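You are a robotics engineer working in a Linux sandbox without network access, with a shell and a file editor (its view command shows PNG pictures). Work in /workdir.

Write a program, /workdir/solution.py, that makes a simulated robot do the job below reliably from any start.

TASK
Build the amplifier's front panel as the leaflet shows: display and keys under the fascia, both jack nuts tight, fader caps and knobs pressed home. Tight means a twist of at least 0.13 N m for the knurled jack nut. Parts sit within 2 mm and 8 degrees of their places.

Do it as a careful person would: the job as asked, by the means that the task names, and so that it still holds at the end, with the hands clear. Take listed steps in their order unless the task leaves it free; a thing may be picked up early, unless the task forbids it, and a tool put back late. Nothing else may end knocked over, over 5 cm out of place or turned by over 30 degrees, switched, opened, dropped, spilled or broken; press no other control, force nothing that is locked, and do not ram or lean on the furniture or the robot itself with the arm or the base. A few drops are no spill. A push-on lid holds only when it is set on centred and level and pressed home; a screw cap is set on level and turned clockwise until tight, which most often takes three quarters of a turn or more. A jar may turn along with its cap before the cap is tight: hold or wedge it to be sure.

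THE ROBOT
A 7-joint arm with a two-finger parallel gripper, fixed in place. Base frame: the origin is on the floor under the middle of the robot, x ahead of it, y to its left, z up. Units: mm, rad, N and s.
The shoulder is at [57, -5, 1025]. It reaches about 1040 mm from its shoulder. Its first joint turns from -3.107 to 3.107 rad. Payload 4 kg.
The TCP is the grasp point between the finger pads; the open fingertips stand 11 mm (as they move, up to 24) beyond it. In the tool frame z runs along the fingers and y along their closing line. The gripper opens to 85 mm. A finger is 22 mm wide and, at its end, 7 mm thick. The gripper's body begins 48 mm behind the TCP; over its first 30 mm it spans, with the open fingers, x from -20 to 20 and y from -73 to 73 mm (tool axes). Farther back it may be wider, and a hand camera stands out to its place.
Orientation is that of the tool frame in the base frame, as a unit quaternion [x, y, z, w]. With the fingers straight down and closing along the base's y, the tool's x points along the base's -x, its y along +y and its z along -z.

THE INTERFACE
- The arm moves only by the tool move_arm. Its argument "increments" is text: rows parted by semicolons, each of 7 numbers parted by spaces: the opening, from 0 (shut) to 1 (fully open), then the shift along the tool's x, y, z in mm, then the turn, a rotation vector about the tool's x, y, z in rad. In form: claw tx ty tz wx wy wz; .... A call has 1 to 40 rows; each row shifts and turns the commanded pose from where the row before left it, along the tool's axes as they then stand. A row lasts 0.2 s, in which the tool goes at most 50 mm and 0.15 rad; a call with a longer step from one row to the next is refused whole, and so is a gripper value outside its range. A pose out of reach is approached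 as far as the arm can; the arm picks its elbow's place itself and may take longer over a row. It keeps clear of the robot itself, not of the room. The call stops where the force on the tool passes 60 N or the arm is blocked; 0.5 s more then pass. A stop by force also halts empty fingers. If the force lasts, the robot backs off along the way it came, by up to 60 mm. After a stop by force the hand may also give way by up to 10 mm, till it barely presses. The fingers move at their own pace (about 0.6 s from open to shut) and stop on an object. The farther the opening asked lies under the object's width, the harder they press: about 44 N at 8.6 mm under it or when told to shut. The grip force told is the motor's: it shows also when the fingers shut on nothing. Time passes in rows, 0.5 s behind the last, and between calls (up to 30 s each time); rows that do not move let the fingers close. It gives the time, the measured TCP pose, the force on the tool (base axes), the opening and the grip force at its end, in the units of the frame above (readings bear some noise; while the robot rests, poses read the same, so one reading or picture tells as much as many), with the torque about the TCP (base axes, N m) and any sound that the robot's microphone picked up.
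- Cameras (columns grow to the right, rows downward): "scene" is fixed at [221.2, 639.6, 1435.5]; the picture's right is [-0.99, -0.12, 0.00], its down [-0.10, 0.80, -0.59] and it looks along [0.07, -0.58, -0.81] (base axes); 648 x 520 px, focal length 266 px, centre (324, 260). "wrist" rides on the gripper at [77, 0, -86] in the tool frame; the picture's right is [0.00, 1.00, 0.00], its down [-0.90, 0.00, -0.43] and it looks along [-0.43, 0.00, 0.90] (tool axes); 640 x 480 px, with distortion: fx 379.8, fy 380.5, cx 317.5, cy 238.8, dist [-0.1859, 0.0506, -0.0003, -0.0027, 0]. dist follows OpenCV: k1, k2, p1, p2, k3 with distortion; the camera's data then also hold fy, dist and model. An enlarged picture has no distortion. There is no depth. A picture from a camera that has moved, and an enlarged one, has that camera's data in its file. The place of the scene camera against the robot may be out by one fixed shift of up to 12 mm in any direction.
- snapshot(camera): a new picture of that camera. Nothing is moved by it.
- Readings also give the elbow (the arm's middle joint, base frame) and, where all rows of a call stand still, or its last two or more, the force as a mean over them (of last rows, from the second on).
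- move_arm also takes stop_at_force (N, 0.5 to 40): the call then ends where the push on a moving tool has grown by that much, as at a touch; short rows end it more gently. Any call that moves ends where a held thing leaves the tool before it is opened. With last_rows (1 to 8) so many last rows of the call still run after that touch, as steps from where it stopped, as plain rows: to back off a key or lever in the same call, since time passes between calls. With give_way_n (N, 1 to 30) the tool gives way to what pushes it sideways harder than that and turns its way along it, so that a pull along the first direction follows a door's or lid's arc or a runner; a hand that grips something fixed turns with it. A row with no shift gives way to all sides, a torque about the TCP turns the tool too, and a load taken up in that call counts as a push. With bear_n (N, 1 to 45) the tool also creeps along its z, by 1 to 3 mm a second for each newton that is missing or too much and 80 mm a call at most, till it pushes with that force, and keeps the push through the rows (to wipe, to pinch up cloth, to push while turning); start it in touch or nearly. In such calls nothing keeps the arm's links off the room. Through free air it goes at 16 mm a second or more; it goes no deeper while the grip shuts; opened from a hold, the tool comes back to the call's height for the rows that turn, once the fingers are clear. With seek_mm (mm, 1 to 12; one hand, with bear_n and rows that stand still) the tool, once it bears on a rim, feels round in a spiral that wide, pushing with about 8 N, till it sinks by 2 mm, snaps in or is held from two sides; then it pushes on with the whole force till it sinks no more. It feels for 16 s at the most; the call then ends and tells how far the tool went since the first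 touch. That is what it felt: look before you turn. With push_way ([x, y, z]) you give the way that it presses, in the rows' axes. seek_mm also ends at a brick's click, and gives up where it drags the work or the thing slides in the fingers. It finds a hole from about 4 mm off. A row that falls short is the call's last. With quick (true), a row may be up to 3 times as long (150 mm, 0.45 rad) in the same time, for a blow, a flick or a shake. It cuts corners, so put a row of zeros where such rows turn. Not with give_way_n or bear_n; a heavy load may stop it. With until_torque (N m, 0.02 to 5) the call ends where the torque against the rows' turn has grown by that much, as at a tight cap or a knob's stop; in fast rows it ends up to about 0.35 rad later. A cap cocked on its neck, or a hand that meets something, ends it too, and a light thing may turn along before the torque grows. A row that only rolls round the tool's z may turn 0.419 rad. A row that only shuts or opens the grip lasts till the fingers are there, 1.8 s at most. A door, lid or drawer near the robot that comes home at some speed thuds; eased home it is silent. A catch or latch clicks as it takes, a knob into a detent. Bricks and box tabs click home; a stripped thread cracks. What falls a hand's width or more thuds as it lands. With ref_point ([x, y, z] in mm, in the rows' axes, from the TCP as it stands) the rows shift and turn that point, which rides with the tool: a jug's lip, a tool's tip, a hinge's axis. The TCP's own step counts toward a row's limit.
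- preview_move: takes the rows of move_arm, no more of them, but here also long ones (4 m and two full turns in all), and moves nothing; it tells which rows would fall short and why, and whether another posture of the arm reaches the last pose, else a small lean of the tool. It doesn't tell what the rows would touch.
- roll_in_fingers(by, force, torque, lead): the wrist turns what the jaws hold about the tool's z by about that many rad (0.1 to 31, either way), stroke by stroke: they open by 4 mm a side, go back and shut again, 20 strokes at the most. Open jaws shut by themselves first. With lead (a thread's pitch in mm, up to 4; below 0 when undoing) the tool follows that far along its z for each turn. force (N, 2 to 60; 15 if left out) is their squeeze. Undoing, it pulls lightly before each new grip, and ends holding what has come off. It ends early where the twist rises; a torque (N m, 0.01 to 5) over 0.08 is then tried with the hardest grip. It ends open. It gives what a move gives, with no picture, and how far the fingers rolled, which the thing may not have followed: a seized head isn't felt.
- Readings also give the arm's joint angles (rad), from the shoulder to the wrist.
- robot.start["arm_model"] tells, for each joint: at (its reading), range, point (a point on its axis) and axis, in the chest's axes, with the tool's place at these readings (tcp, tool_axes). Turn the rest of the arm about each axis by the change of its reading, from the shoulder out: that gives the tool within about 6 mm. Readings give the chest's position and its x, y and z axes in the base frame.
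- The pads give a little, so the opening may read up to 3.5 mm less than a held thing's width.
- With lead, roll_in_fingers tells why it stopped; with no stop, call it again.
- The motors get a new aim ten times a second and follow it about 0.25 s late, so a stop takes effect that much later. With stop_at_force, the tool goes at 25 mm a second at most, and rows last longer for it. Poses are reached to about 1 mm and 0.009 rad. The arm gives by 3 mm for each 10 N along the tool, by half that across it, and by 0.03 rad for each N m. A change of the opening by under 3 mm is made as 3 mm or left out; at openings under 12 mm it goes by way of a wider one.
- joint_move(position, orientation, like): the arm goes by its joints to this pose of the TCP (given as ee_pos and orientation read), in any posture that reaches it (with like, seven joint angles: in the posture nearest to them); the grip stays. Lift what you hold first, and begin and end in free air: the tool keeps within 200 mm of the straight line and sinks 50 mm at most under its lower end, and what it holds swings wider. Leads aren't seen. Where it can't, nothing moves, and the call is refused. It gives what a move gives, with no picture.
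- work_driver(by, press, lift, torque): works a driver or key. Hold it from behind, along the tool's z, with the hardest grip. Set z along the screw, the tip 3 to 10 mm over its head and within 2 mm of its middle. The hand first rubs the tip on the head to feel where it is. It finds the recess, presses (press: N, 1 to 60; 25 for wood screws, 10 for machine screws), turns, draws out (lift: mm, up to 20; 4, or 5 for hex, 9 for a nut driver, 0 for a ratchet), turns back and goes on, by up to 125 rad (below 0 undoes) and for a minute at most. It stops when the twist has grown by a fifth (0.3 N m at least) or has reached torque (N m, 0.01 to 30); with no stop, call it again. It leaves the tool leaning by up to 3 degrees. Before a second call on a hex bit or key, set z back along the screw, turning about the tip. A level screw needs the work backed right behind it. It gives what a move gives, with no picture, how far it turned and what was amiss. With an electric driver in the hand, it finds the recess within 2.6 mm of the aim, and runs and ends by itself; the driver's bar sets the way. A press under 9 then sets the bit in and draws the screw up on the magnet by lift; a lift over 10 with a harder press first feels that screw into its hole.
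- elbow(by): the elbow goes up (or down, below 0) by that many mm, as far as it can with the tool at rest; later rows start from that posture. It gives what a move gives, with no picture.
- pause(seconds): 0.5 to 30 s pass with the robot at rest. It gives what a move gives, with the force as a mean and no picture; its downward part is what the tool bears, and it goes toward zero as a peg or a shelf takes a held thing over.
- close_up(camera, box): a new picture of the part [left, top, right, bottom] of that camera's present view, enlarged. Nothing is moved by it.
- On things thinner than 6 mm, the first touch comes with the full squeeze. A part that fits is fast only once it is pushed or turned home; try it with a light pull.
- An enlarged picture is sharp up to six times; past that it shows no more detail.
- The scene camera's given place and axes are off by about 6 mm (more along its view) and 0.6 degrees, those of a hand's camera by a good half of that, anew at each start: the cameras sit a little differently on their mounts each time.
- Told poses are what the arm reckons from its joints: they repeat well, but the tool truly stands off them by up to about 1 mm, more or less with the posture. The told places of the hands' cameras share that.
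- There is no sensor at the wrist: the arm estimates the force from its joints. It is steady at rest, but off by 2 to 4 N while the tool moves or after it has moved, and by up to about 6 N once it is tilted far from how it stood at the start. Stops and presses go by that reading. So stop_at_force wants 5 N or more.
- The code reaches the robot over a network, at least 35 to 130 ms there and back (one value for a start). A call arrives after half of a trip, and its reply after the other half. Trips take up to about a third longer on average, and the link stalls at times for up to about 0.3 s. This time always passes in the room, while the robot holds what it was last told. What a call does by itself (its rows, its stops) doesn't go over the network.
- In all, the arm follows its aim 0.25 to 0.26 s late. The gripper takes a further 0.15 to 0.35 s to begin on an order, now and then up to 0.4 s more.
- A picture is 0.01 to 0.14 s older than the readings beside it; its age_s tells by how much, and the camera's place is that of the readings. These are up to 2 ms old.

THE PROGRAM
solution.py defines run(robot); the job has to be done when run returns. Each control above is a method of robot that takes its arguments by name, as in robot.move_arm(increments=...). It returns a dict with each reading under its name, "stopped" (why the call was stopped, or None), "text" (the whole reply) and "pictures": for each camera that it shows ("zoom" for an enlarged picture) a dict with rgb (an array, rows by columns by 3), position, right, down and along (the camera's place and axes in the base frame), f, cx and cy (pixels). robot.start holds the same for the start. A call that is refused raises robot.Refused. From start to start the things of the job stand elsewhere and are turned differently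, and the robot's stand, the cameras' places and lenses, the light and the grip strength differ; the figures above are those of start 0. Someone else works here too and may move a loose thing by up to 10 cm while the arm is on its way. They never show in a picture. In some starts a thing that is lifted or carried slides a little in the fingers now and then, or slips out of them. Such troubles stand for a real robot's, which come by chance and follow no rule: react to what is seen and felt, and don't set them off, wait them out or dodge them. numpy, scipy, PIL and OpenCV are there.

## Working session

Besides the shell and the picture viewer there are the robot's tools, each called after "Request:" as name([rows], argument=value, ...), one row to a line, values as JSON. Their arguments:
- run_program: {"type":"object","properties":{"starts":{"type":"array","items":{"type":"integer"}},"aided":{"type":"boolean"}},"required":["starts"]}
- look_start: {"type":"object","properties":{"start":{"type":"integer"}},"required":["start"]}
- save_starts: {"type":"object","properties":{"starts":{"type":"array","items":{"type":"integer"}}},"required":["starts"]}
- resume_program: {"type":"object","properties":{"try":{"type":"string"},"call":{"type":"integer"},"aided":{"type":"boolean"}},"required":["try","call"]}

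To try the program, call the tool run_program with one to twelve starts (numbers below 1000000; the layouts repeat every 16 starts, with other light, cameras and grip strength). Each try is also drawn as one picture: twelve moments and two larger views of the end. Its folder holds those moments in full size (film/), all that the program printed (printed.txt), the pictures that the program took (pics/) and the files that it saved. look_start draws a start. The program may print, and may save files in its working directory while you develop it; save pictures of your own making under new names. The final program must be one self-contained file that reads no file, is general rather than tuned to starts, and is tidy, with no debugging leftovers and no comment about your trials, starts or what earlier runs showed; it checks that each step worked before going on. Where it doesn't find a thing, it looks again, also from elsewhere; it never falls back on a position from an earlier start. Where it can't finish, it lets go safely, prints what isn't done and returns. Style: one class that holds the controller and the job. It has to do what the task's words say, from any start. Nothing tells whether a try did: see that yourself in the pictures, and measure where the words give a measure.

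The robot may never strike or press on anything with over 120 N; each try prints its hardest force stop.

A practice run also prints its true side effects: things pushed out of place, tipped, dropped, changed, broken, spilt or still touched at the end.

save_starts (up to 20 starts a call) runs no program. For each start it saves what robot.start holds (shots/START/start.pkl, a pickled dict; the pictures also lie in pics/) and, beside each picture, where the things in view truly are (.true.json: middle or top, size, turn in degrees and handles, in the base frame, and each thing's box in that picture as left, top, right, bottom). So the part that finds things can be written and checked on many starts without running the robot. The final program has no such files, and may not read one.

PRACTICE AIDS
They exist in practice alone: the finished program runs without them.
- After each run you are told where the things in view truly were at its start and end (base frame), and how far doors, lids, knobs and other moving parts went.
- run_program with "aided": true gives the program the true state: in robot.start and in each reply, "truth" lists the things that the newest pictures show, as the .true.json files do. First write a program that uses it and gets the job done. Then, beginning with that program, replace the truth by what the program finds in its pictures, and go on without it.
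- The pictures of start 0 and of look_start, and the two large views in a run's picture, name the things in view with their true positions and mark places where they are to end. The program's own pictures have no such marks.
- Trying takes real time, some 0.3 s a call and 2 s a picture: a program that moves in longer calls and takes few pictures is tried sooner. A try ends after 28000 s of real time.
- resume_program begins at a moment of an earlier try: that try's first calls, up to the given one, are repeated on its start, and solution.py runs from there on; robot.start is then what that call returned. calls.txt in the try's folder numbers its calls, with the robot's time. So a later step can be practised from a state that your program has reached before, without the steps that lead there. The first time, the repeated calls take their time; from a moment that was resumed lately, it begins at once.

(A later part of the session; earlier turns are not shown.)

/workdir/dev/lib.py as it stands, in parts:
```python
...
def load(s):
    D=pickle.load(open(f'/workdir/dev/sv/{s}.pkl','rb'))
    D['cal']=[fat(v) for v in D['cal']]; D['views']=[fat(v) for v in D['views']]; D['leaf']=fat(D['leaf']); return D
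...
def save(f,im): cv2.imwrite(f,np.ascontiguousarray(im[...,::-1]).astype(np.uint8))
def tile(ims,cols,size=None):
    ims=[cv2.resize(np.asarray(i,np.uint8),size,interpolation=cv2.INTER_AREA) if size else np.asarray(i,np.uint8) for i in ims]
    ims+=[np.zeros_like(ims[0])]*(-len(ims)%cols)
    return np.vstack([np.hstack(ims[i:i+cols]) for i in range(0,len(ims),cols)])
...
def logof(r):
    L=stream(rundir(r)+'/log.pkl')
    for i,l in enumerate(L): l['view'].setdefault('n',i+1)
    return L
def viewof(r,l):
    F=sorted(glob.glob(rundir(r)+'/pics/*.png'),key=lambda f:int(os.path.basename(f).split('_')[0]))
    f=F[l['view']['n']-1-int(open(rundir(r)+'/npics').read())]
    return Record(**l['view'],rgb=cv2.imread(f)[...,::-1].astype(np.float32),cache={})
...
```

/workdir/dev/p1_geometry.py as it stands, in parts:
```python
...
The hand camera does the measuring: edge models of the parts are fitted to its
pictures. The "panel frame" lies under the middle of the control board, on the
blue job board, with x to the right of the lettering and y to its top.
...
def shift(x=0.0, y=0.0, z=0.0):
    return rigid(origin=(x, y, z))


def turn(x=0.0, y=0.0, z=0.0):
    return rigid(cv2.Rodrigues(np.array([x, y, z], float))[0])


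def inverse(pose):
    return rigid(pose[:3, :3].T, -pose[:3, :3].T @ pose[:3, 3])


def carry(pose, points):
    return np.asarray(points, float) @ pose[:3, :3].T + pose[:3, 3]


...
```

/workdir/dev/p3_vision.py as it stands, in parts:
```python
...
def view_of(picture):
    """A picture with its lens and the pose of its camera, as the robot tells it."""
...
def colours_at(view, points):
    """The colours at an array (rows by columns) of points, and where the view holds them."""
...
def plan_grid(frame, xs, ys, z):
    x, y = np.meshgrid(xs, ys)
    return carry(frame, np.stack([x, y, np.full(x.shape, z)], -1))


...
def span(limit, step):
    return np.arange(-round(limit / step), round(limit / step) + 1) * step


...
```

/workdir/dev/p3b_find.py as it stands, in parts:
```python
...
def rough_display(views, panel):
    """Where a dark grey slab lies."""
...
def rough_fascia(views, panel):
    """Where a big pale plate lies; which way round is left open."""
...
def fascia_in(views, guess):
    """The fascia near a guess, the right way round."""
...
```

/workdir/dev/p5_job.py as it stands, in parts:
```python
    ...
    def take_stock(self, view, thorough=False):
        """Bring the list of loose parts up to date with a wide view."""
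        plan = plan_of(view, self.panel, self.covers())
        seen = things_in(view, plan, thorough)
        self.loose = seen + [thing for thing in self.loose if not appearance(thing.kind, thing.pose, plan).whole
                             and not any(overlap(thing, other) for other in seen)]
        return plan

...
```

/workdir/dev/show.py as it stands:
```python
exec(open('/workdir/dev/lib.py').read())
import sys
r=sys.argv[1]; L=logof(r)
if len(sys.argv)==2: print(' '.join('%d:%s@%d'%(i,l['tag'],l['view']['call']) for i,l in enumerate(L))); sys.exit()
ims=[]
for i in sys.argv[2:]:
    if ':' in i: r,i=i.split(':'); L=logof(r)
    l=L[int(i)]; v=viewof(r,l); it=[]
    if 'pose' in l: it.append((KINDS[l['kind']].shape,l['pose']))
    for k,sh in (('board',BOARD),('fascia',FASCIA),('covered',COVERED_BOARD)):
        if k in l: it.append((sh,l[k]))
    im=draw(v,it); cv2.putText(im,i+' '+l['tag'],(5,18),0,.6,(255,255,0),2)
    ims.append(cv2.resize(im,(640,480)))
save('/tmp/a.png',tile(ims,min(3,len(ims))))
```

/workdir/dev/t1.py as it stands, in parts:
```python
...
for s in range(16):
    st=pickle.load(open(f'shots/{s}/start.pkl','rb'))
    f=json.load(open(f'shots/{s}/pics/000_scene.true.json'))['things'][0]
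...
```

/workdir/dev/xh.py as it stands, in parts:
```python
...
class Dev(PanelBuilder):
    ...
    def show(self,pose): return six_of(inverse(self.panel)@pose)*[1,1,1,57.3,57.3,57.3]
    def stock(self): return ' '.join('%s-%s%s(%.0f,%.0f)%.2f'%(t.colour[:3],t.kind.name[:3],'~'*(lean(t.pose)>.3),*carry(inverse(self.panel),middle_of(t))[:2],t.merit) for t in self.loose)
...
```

```bash
cd /workdir; cat dev/harvest.py; (timeout 550 python dev/harvest.py 020 >/dev/null 2>&1; du -sh dev/ds); cat runs/020_start34/printed.txt; tail -3 runs/020_start34/notes.txt | cut -c1-200; tail -2 runs/020_start34/calls.txt
```

```text
exec(open('/workdir/dev/lib.py').read())
import sys
for d in sorted(glob.glob(f'/workdir/runs/{sys.argv[1]}_*')):
    r=os.path.basename(d); L=logof(r)
    for tag in sys.argv[2:] or ('display','held'):
        pickle.dump([pack(r,l) for l in L if l['tag']==tag],open(f'/workdir/dev/ds/{tag}_{r}.pkl','wb'))
102M	dev/ds
panel 0.87 [10.56 -0.42 -2.98 -4.76 -4.73 -7.05]
cal 0.95 cal 0.94 cal 0.90 cal 0.96 cal 0.98 cal 0.97 cal 0.96 [308.97 584.87 748.92   0.     0.     1.78] [-0.11 -1.27 -2.26  3.29 -2.24 -3.39]
fascia 0.99 [   0.12 -129.8     0.06    0.1    -0.07   -0.  ]
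27 41.4 s move_arm
28 41.5 s snapshot
```

```bash
cd /workdir; cat > dev/brief.py <<'E'
import sys,glob,re
# only the steps that were not plain, unless a second argument is given
for d in sorted(glob.glob(f'/workdir/runs/{sys.argv[1]}*')):
    print('####',d.split('/')[-1]); line=''; out=[]
    for l in open(d+'/notes.txt'):
        w=l.split()
        if not w: continue
        if w[0]=='==': out.append(line); line=' '.join(w[1:3])+' c'+w[w.index('call')+1]+':'
        elif w[0] in('take','held','display','seated'): line+=' '+w[0][0]+w[1].lstrip('0')
        elif w[0]=='check': line+=' chk%s/%.1f'%(w[1].lstrip('0'),float(re.findall(r'-?[\d.]+',l.split('[')[1])[2]))
        elif w[0]=='panel' and float(w[1])<.6: line+=' PANEL'+w[1][1:]
        elif w[0]=='plan' and float(w[1])>2: line+=' plan'+w[1]
        elif w[0]=='grip': line+=' g'+w[1]
        elif w[0]=='push': e=l.split('|')[-1].split(); line+=' p'+e[-2].split(',')[-1]+'/'+e[-1].split(',')[-1]
        elif w[0]=='tight': line+=' T'+w[1]
        elif w[0]=='posture': line+=' ~'
        elif w[0] in('**','SLID','astray','no','!!'): line+=' ['+' '.join(w)[:(150 if w[0]=='**' else 50)]+']'
        elif w[0]=='stock': line+=' SURVEY'
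    out.append(line)
    for l in out[1:]:
        if len(sys.argv)>2 or '[' in l or 'SURVEY' in l or 'PANEL' in l or l.count('chk')>1 or l.count(' p')>3 or l.count(' g')>1+('green' in l): print(l[:700])
E
python dev/brief.py 020
```

```text
#### 020_start32
0 display c28: d.61 [no plan] plan4.23 t.49 g65.9 h.45 p2.2/5 ~ ~ d.67 [no plan] plan2.10 t.80 g65.9 h.80 p-0.2/6 ~ d.74 plan3.44 t.74 g65.9 ~ ~
#### 020_start33
0 display c28: d.58 plan6.18 t.51 g66.0 ~ h.50 [SLID] p4.8/20 chk.87/4.7 p-0.0/25! chk.78/0.1
17 volume c659: t.61 g31.6 h.62 p6.2/1 p1.4/20 chk.63/1.9 p1.2/30! chk.61/1.3
#### 020_start34
#### 020_start35
0 display c28: d.75 [no plan]
#### 020_start36
0 display c28: d.54 [no plan] plan3.40 t.58 g66.0 ~ h.48 [SLID] p0.4/5 [astray [ -5.38 -26.06 10.76 1205.85 -274.45 1334.9] ~ ~ d.81 plan2.39 ~ t.96 g66.0 ~ h.63 p4.9/9 chk.83/5.0 p0.9/14! chk.77/0.2
17 volume c673: t.76 g31.5 h.52 [SLID] p11.3/-0 p0.5/20 chk.63/0.3 [** call 732 move_arm stopped in row 3: the arm was blocked; the commanded pose is now the measured one w 0.0 [764.0, 204.7, 837.2]] p2.9/40 chk.72/0.8 [** call 755 move_arm stopped in row 3: the arm was blocked; the commanded pose is now the measured one w 0.0 [763.5, 205.1, 836.9]] p2.6/40 chk.67/1.2 [** call 779 move_arm stopped in row 3: the arm was blocked; the commanded pose is now the measured one w 0.0 [764.1, 204.8, 836.9]] p2.7/40 chk.67/0.8 [** call 804 move_arm stopped in row 3: the arm was blocked; the commanded pose is now the measured one w 0.0 [764.5, 204.9, 836.9]] p2.7/39 chk.63/1.4 [** call 825 move_arm sto
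#### 020_start37
5 red c173: t.70 g0.0 t.68 g14.1 h.96 p3.5/-0 p0.3/10! chk.76/0.4
7 nut c255: t.71 g17.8 h.48 [SLID] p4.4/2 T0.07 chk.78/-0.5
9 fader c385: t.83 g11.8 h.74 [SLID] p8.0/10 h.84 p1.1/2 p-1.2/21! chk.64/0.5
16 red c619: t.71 g18.1 h.22 [SLID] p12.8/12 p2.7/31 chk.13/-0.7 ~ SURVEY SURVEY SURVEY
#### 020_start38
#### 020_start39
7 nut c243: ~ SURVEY t.72 g18.0 h.61 p5.4/10 T0.11 chk.72/0.4
17 volume c673: t.53 g32.0 h.44 [SLID] p12.9/10 h.75 p12.8/10 p12.9/10 p12.8/10 p12.5/9 p11.0/20 chk.21/0.6 ~ SURVEY SURVEY SURVEY
#### 020_start40
16 red c604: t.79 g18.1 h.23 [SLID] p9.7/1 p-0.7/30! chk.65/0.0
17 volume c639: t.68 g31.6 h.52 [SLID] p9.1/-0 p0.6/20 chk.72/1.4 p-0.1/33! chk.67/-0.2
#### 020_start42
#### 020_start44
7 nut c243: t.83 g0.0 t.77 g17.7 h.57 p5.7/11 T0.13 chk.78/0.4
16 red c596: t.79 g17.9 h.69 p14.2/10 h.70 p14.1/11 p14.7/11 p14.4/12 p9.4/1 p0.6/27! chk.72/1.7
17 volume c661: t.68 g31.7 [** call 671 move_arm stopped in row 6: the held thing left the tool; the commanded pose is now the measured one w 0.0 [532.8, -474.0, 874.1]] ~ ~ SURVEY t.69 g32.0 h.52 [SLID] p14.6/10 h.71 p14.3/11 p14.4/11 p14.4/10 p14.6/11 p14.4/10 p14.4/11 p14.5/10 h.69 p14.2/10 p14.0/10 p14.2/10 p14.1/11 p14.0/10 p14.0/11 h.66 p-0.4/7 t.72 g32.0 h.45 [SLID] PANEL.39 p14.6/10 h.67 p14.4/9 p14.3/10 p14.2/10 p14.2/10 p14.2/9 p14.1/9 p14.2/11 h.69 PANEL.39 p14.4/11 p14.4/10 p14.4/10 p14.5/10 p14.4/10 p14.2/11 h.57 p-0.5/7 t.68 g32.0 h.59 PANEL.39 p15.1/11 h.47 [SLID] PANEL.37 p14.3/11 p14.2/10 p14.5/10 p14.3/11 p14.2/10 p14.3/10 p14.3/12 h.67 PANEL.34 p14.5/12 p14.3/11 p14.3/9 p1
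#### 020_start47
7 nut c249: t.76 g18.0 h.51 p5.2/12 T0.04 chk.83/-0.5 T-0.01 chk.78/-0.5 T-0.06 chk.79/-0.4 T-0.00 chk.80/-0.5
```

```bash
cd /workdir; cat > /tmp/q.py <<'E'
import numpy as np,glob
from PIL import Image,ImageDraw
import cv2
ims=[]
for r in (32,38,36,44):
    J=np.loadtxt(f'/workdir/runs/020_start{r}/joints.txt')[:200]
    im=np.full((240,1200,3),255,np.uint8)
    cv2.line(im,(0,120),(1200,120),(200,200,200))
    for k,c in zip((0,1,2,4,6),((0,0,255),(0,160,0),(255,0,0),(0,200,200),(0,0,0))):
        cv2.polylines(im,[np.c_[J[:,0]*6,120-J[:,3+k]*36].astype(np.int32)],False,c,1,cv2.LINE_AA)
    cv2.putText(im,str(r),(5,15),0,.5,(0,0,0)); ims.append(im)
cv2.imwrite('/tmp/a.png',np.vstack(ims))
E
python /tmp/q.py; cut -d' ' -f1,4-13 runs/020_start38/joints.txt | tail -12; tail -4 runs/020_start38/notes.txt | cut -c1-200;  cut -d' ' -f1,4-13 runs/020_start32/joints.txt | tail -12; grep -h "posture\|plan" runs/020_start32/notes.txt; grep -c posture runs/020*/notes.txt; grep "astray" runs/020_start36/notes.txt
```

```text
25 1.042 0.052 -0.618 2.176 0.084 0.778 -0.248 45.5 306.6 950.0
26 1.038 0.051 -0.616 2.176 0.08 0.778 -0.244 46.4 306.5 949.8
27 1.569 0.024 -0.07 2.192 0.038 0.778 -0.202 45.8 305.7 950.3
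28 1.566 0.024 -0.073 2.192 0.038 0.778 -0.202 46.0 305.7 950.0
30 1.543 0.459 -0.024 1.595 0.031 0.941 -0.119 68.1 510.0 950.1
32 0.953 0.407 -0.045 2.016 -0.3 0.988 0.646 155.9 294.9 885.5
34 1.335 0.483 -0.691 2.039 0.623 1.101 -0.925 63.5 305.8 885.9
35 1.283 0.377 -0.735 1.962 0.527 1.23 -0.801 63.4 305.3 938.9
37 0.815 0.806 -0.667 0.997 0.468 1.473 0.105 330.1 520.9 980.8
38 0.815 0.805 -0.667 1.0 0.468 1.471 0.103 329.9 520.7 981.1
39 1.079 0.716 -0.016 1.023 0.005 1.403 0.368 330.4 519.5 980.7
40 1.079 0.716 -0.017 1.023 0.007 1.403 0.368 330.6 519.5 980.5
stock bra-jac(-300,-119)0.91 whi-key(-251,-40)0.88 red-key(-311,21)0.87 yel-key(-285,-34)0.87 bra-jac(-235,-119)0.84 gre-key(-210,20)0.81 blu-key(-260,22)0.77 bla-fad(-369,-228)0.35 bla-fad(-409,-14)0
== 0 display call 31 log 6 t 46.1 cpu 8
  posture [-0.51  0.1  -0.69 -0.02  0.62  0.17 -0.52]
  posture [-0.28  0.09 -0.67 -0.02  0.47  0.06 -0.27]
87 -0.742 0.513 -0.6 1.908 -0.569 0.569 1.571 560.0 21.6 938.0
88 -0.744 0.515 -0.604 1.908 -0.569 0.569 1.573 560.1 21.9 938.0
89 -0.766 0.717 -0.658 1.984 -0.586 0.332 1.71 560.3 21.3 856.7
91 0.264 1.077 -0.562 1.367 -1.916 -1.417 0.677 617.7 103.9 802.5
93 0.264 1.093 -0.557 1.37 -1.908 -1.403 0.665 618.3 102.9 792.2
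94 0.272 1.127 -0.539 1.372 -1.888 -1.377 0.627 618.4 103.3 770.4
95 0.272 1.127 -0.539 1.372 -1.888 -1.377 0.627 618.5 103.3 770.8
96 0.265 1.084 -0.552 1.377 -1.909 -1.4 0.656 617.7 103.0 795.3
97 0.363 1.22 -1.152 1.019 -2.058 -1.337 2.742 538.5 452.2 825.7
98 0.408 1.1 -1.206 0.84 -2.131 -1.55 2.836 538.7 452.2 939.2
100 -0.379 1.066 -1.127 1.641 -2.03 -1.084 2.436 568.1 115.0 801.7
101 -0.412 0.892 -1.283 1.475 -2.236 -1.335 2.587 568.8 115.7 939.4
  no plan
  plan 4.23 66 lean 0.64 0.91 roll -0.00 0.16 tip [-0.    0.4  10.41] to [ 160.65 -226.53   10.62]
  posture [-0.29  0.16 -0.93 -0.02  0.55  0.07 -0.4 ]
  posture [-0.61  0.2  -0.87 -0.02 -0.29  0.02  0.34]
  no plan
  plan 2.10 66 lean 0.44 0.45 roll 0.08 2.03 tip [-0.   -3.63 10.38] to [ 225.08 -206.09    0.65]
  posture [-0.46  0.12 -0.67 -0.02 -0.57  0.07  0.59]
  plan 3.44 66 lean 0.74 0.09 roll -1.83 0.12 tip [ 0.    0.   11.01] to [-74.   22.   28.4]
  posture [-0.39  0.26 -1.15 -0.02 -2.06 -2.38  2.62]
  posture [-0.6   0.34 -1.13 -0.02 -2.03 -1.75  2.3 ]
runs/020_start32/notes.txt:5
runs/020_start33/notes.txt:3
runs/020_start34/notes.txt:0
runs/020_start35/notes.txt:0
runs/020_start36/notes.txt:5
runs/020_start37/notes.txt:3
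runs/020_start38/notes.txt:3
runs/020_start39/notes.txt:2
runs/020_start40/notes.txt:5
runs/020_start42/notes.txt:5
runs/020_start44/notes.txt:2
runs/020_start47/notes.txt:5
  astray [  -5.38  -26.06   10.76 1205.85 -274.45 1334.94] [-0.552, 1.667, -1.285, 0.298, 0.051, 2.047, -0.951]
```

View /tmp/a.png

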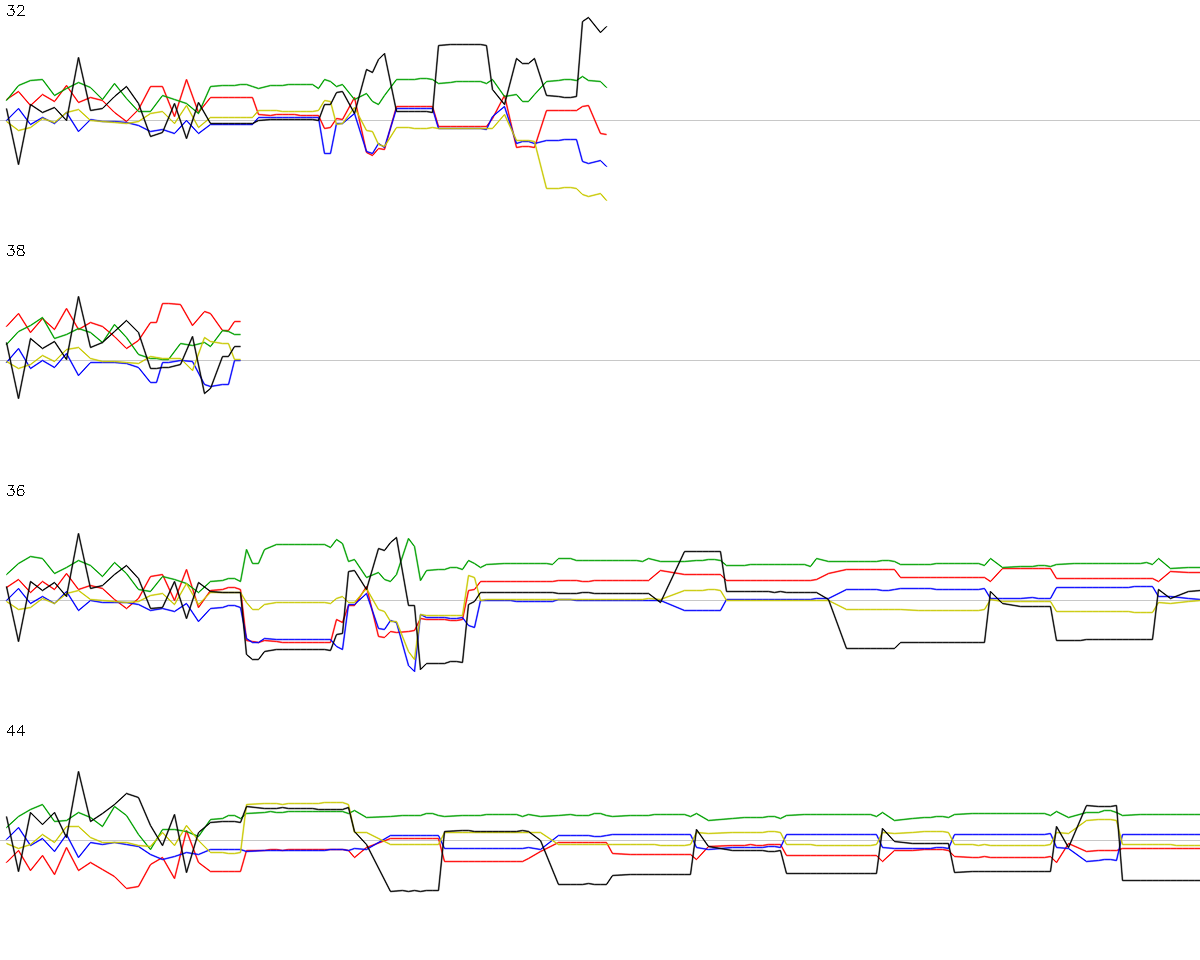

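```bash
cd /workdir; python dev/show.py 020_start35; python dev/show.py 020_start35 5 6 7 8 0 1; grep -h "display\|stock" runs/020_start35/notes.txt | cut -c1-700
```

```text
0:survey@18 1:survey@20 2:survey@22 3:survey@24 4:survey@26 5:survey@28 6:display@30 7:display@32 8:display@34
stock bra-jac(-235,-118)0.92 bra-jac(-310,-107)0.91 yel-key(-304,-43)0.88 red-key(-297,21)0.85 whi-key(-236,-33)0.85 gre-key(-209,21)0.83 blu-key(-260,21)0.76 whi-key(-76,104)0.55 bla-fad(-293,90)0.53 bla-fad(-110,-223)0.87 bla-fad(-54,-223)0.86 bla-fad(-15,-221)0.86 bla-fad(110,-224)0.87 bla-fad(55,-225)0.83 red-ton(239,-136)0.83 sil-vol(262,3)0.84 gre-ton(291,-77)0.84 blu-ton(224,-56)0.67
== 0 display call 28 log 6 t 46.9 cpu 8
display 0.75 [-311.06   93.63   -8.44   14.15   47.45  140.25]
```

View /tmp/a.png

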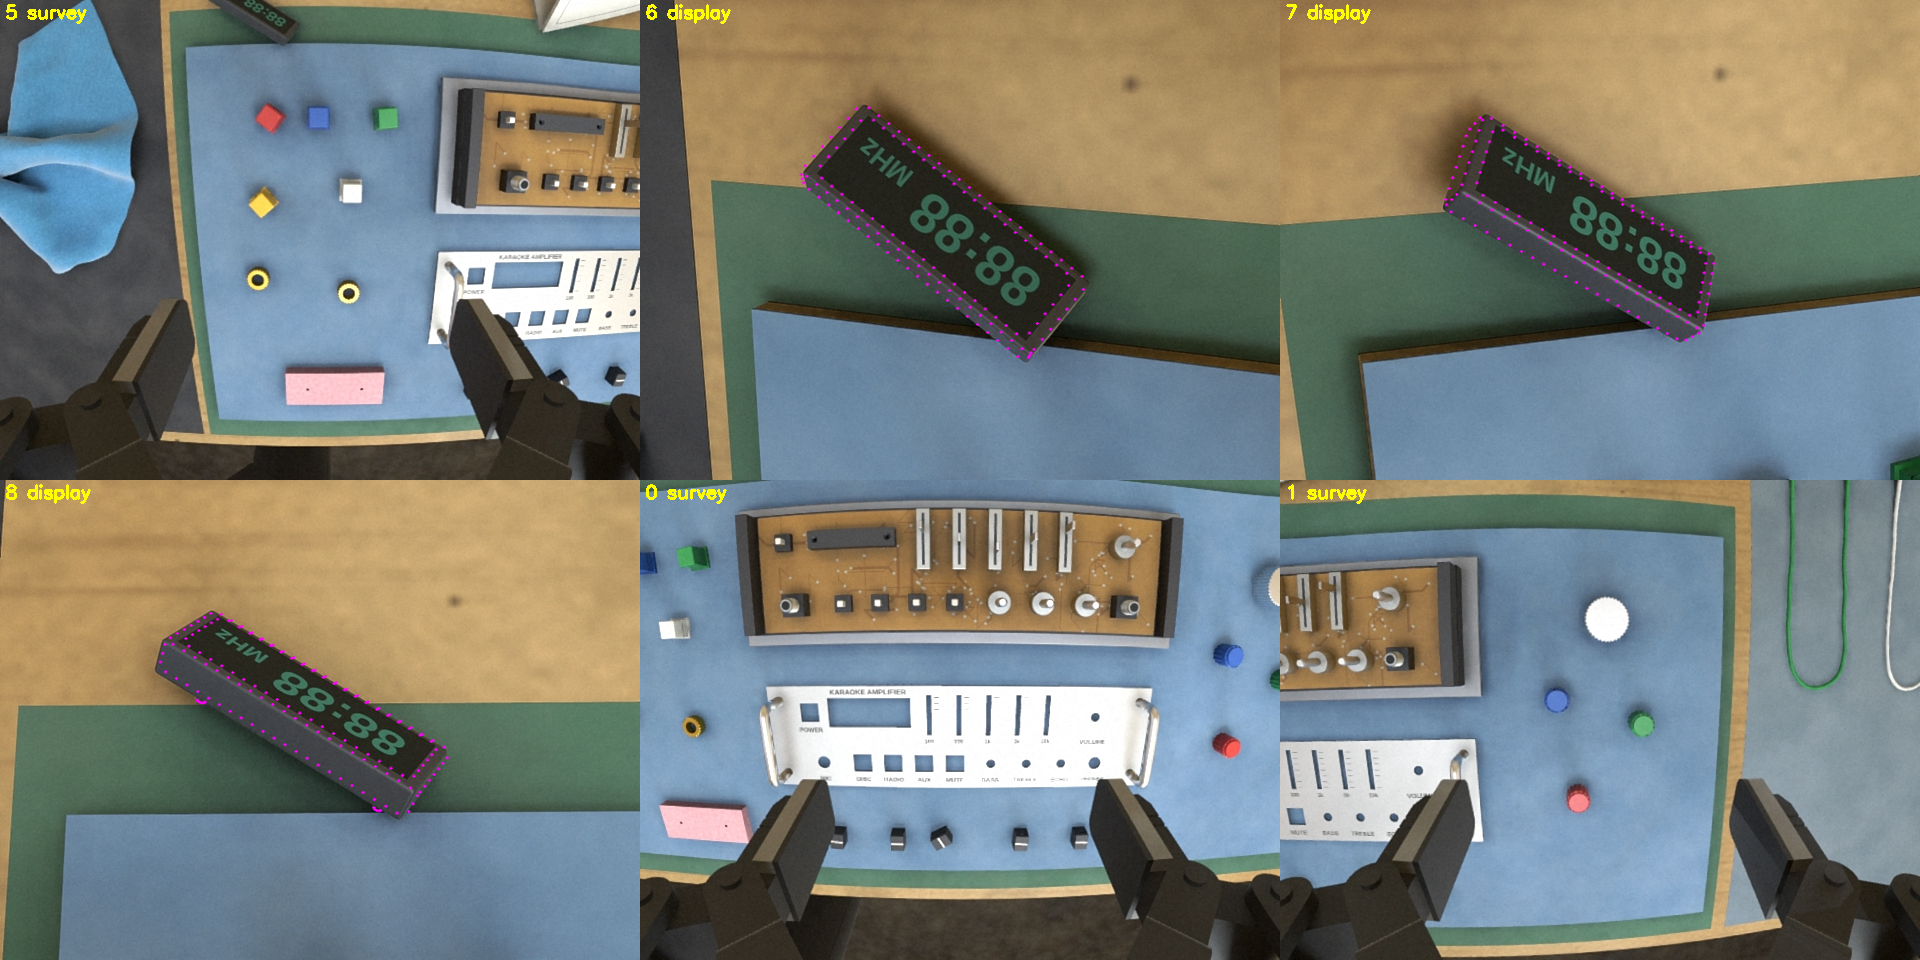

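View /workdir/runs/020_start35/pics/000_scene.png

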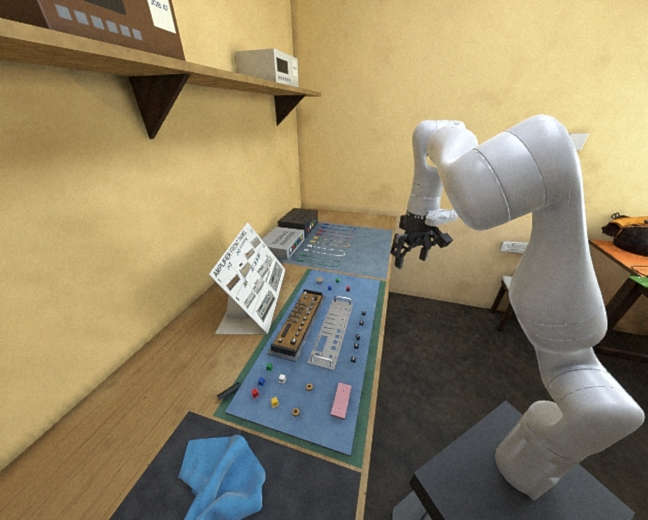

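```bash
cd /workdir; cat > /tmp/q.py <<'E'
exec(open('/workdir/dev/lib.py').read())
ims=[];names={}
for s in range(16):
    T=json.load(open(glob.glob(f'shots/{s}/pics/*scene*.true.json')[0]))
    T=T if isinstance(T,list) else T.get('things',T)
    st=pickle.load(open(f'shots/{s}/start.pkl','rb')); v=view_of(st['pictures']['scene'])
    c=[t for t in T if t['name']=='control board'][0]; P=shift(*c['centre'][:2],749)@turn(z=math.radians(c['yaw']))
    for t in T:
        if not any(k in t['name'] for k in('cap','knob','nut','display','fascia')): names.setdefault(t['name'],[]).append((*carry(inverse(P),t['centre']).round().astype(int).tolist(),))
    ims.append(colours_at(v,plan_grid(P,span(620,2.6),-span(380,2.6)+20,-9))[0])
for k,v in names.items(): print(k,len(v),np.min(v,0),np.max(v,0))
save('/tmp/a.png',tile(ims,4))
E
timeout 500 python /tmp/q.py
```

```text
Traceback (most recent call last):
  File "/tmp/q.py", line 7, in <module>
    c=[t for t in T if t['name']=='control board'][0]; P=shift(*c['centre'][:2],749)@turn(z=math.radians(c['yaw']))
      ~~~~~~~~~~~~~~~~~~~~~~~~~~~~~~~~~~~~~~~~~~~~^^^
IndexError: list index out of range
```

View /tmp/a.png

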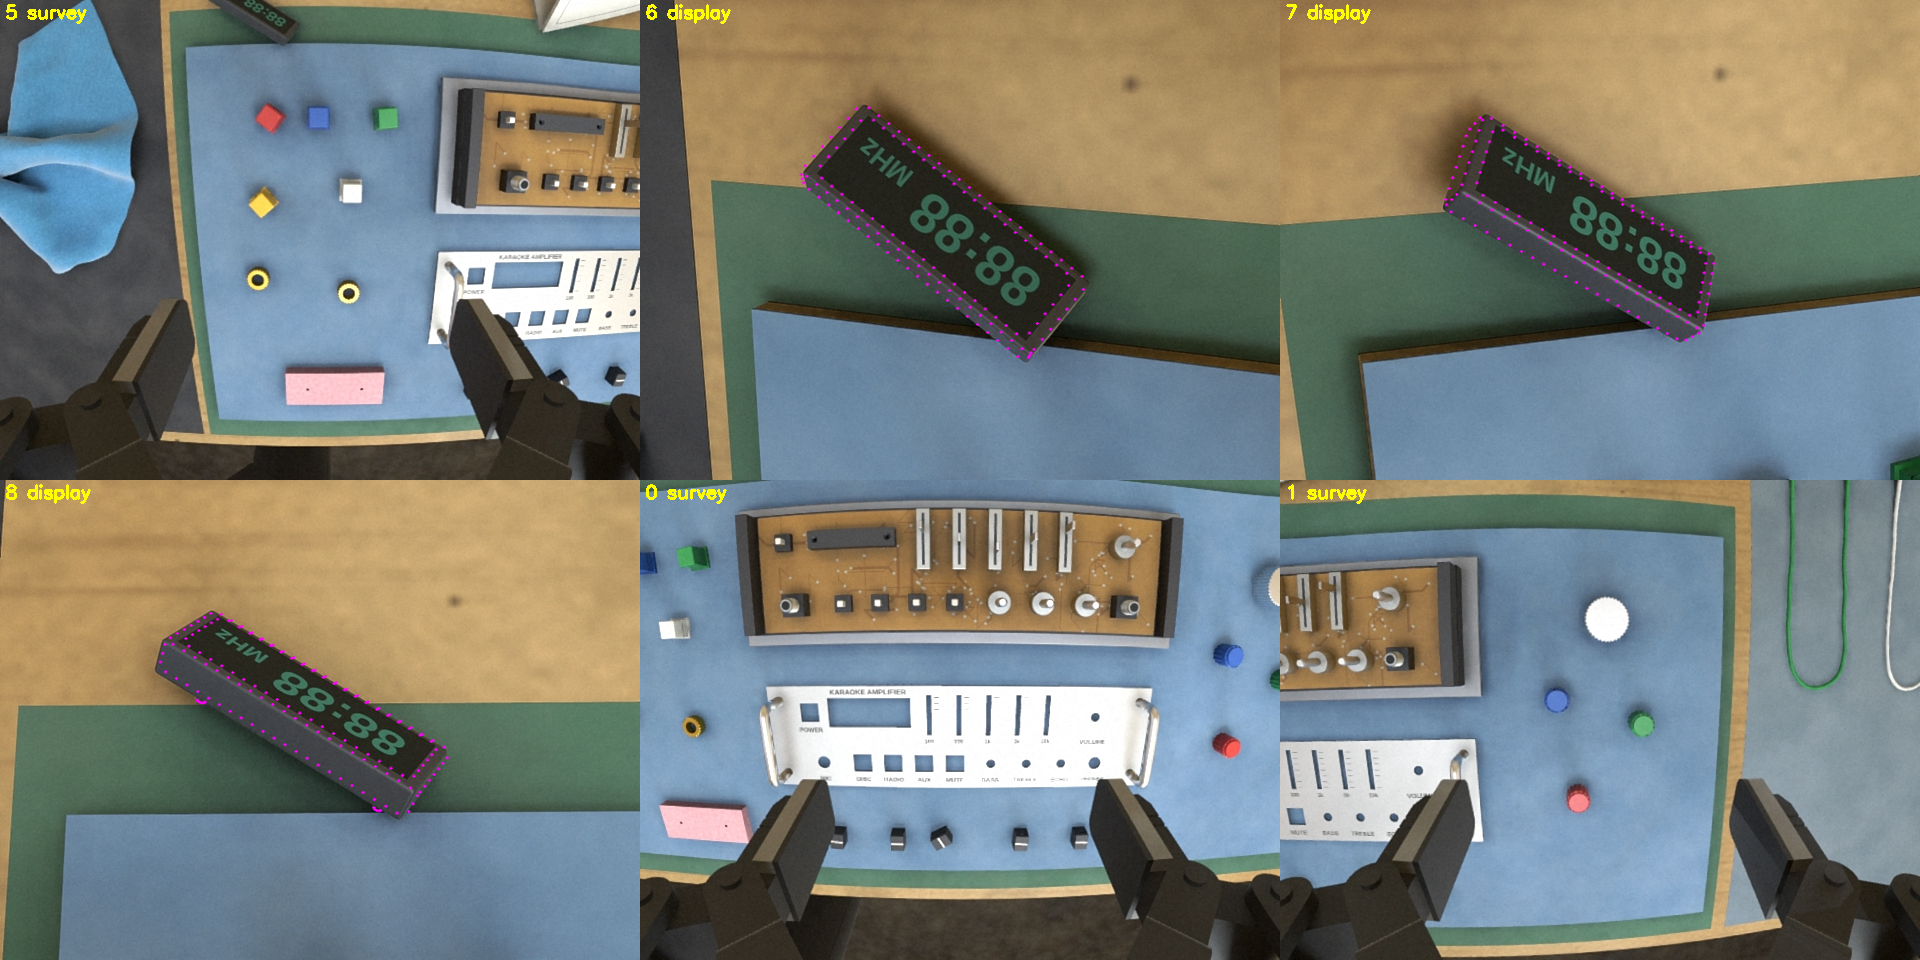

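```bash
cd /workdir; rm /tmp/a.png; sed -i "s/^    c=\[t for.*/    P=rough_panel([v])/" /tmp/q.py; timeout 500 python /tmp/q.py
```

```text
control board 1 [ 4 -8 26] [ 4 -8 26]
blue job board 1 [   7 -103   -1] [   7 -103   -1]
```

View /tmp/a.png

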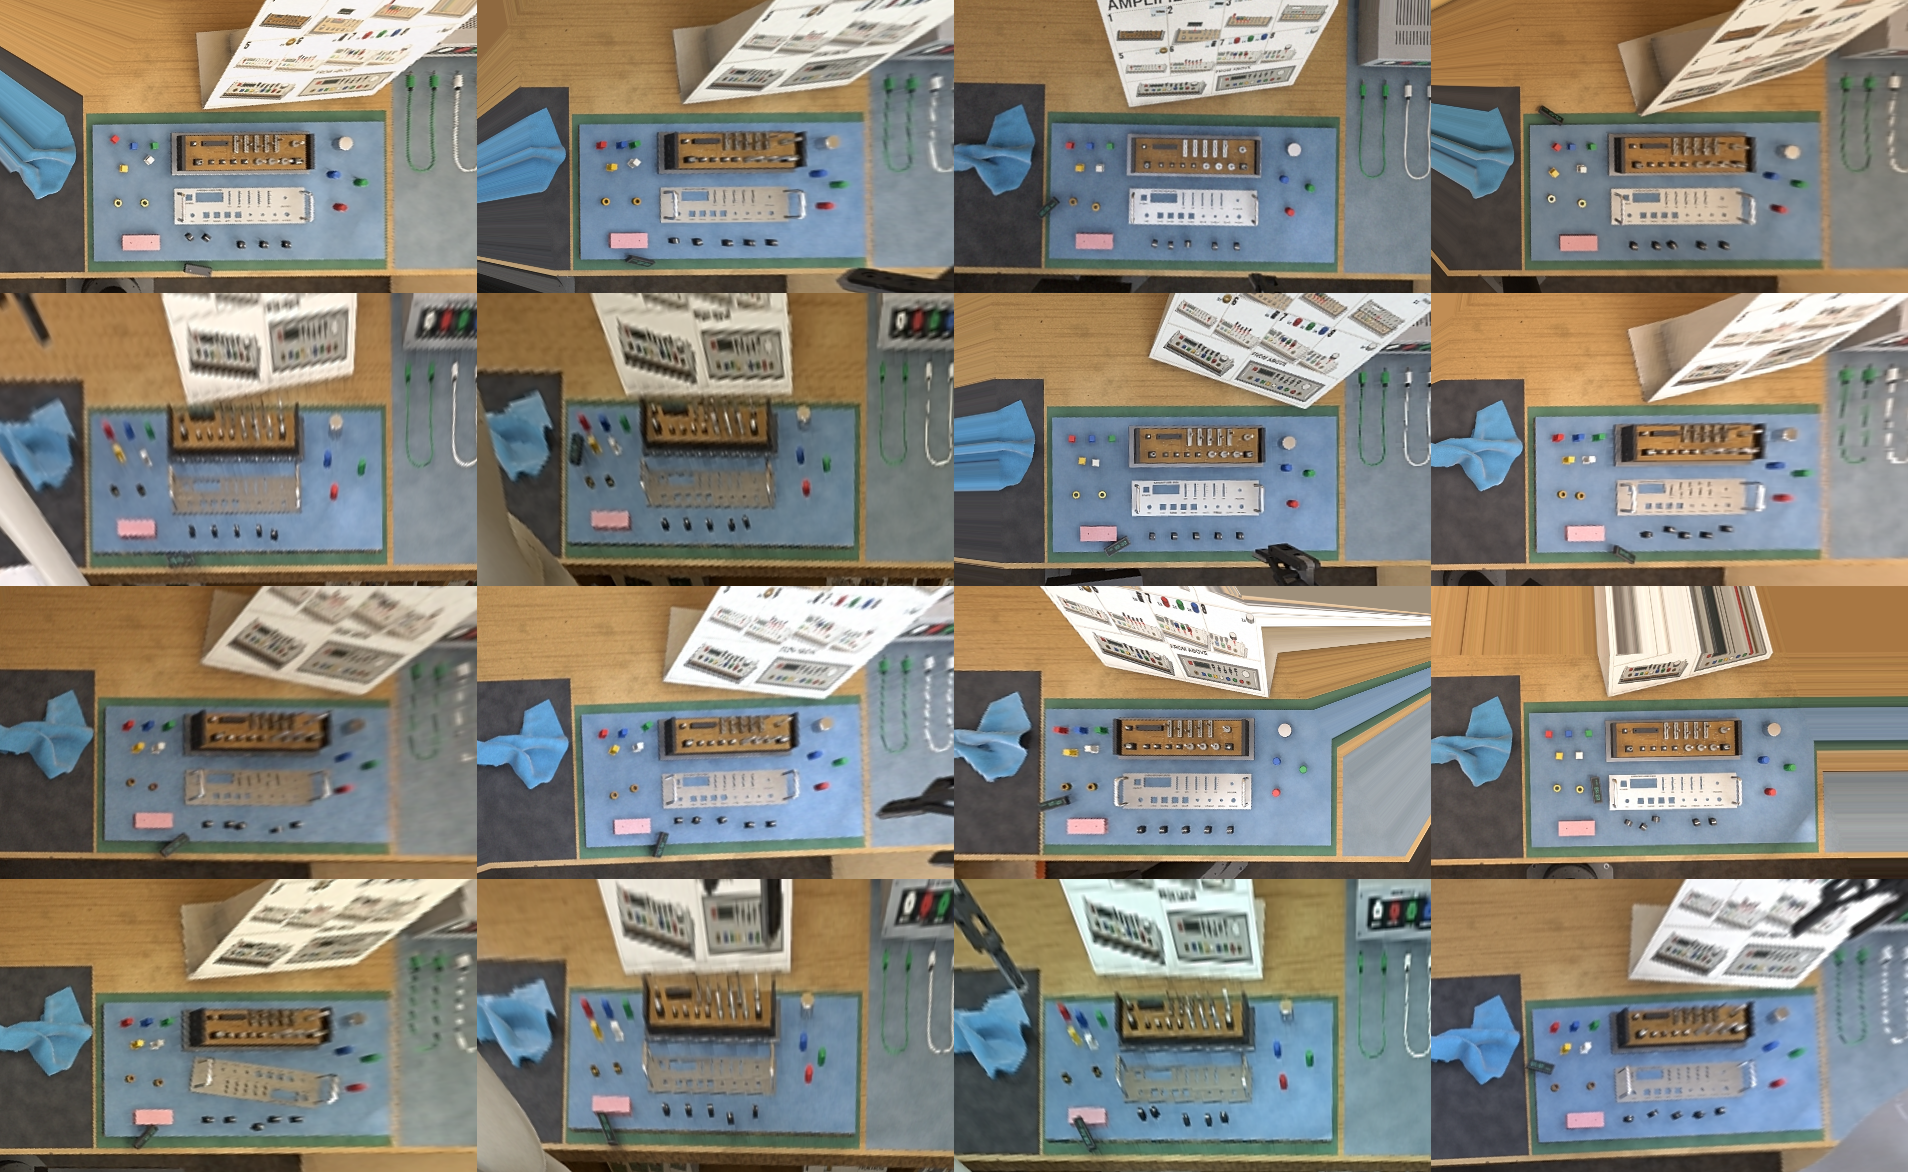

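```bash
cd /workdir; cat > /tmp/q.py <<'E'
exec(open('/workdir/dev/lib.py').read())
import resource,faulthandler; faulthandler.enable()
r='020_start34'; L=logof(r); V=[viewof(r,l) for l in L]
b=Dev.__new__(Dev); b.panel=shift(308.97,584.87,748.92)@turn(z=math.radians(1.78)); b.loose=[]; b.mounted=[]; b.covered=False
mem=lambda t:print(t,resource.getrusage(0).ru_maxrss//1000,'MB',round(time.process_time(),1),flush=True)
mem('0'); b.fascia=fascia_in(V,rough_fascia(V,b.panel)).pose; mem('f')
d=rough_display(V,b.panel); print(b.show(d)); mem('d')
for v in V: b.take_stock(v); mem('s')
print(b.stock())
E
timeout 300 python /tmp/q.py; ls -la --time-style=full-iso runs/020_start34 | cut -c24-; ls runs/020_start34/pics | tail -3; free -m
```

```text
0 118 MB 0.6
f 348 MB 1.6
[-362. -134.  -13.    0.    0.   50.]
d 367 MB 2.3
s 397 MB 3.3
s 413 MB 3.8
s 427 MB 4.2
s 442 MB 4.7
s 457 MB 5.4
s 472 MB 6.2
bra-jac(-243,-131)0.92 red-key(-311,20)0.87 bra-jac(-300,-120)0.87 whi-key(-234,-36)0.85 yel-key(-285,-35)0.84 gre-key(-209,20)0.82 bla-fad(-350,-125)0.69 blu-key(-260,20)0.66 bla-fad(-411,-14)0.27 bla-fad(-94,-221)0.88 bla-fad(-54,-225)0.86 bla-fad(-11,-220)0.85 bla-fad(-376,-147)0.52 bla-fad(-368,-134)0.45 blu-ton(-27,-218)0.31 bla-fad(111,-224)0.87 bla-fad(55,-225)0.86 red-ton(241,-135)0.84 sil-vol(245,20)0.82 gre-ton(290,-76)0.82 blu-ton(224,-56)0.67

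nt    4096 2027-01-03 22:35:26.678842795 +0000 .
nt    4096 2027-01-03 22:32:29.630836324 +0000 ..
nt     521 1970-01-01 00:00:00.000000000 +0000 calls.txt
nt    4096 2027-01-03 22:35:26.670842795 +0000 film
nt 1155137 1970-01-01 00:00:00.000000000 +0000 film.png
nt    1359 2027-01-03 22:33:13.654837933 +0000 joints.txt
nt   14700 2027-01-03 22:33:14.671476077 +0000 log.pkl
nt     256 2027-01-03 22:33:19.006838129 +0000 notes.txt
nt       2 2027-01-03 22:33:14.671476077 +0000 npics
nt    4096 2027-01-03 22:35:18.602842500 +0000 pics
nt       0 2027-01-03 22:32:27.834836258 +0000 printed.txt
nt   86286 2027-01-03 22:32:27.445315532 +0000 solution.py
nt   28518 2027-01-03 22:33:14.642837969 +0000 truth.pkl
032_wrist.png
034_wrist.json
034_wrist.png
               total        used        free      shared  buff/cache   available
Mem:            3984         362        3290          13         557        3622
Swap:              0           0           0
```

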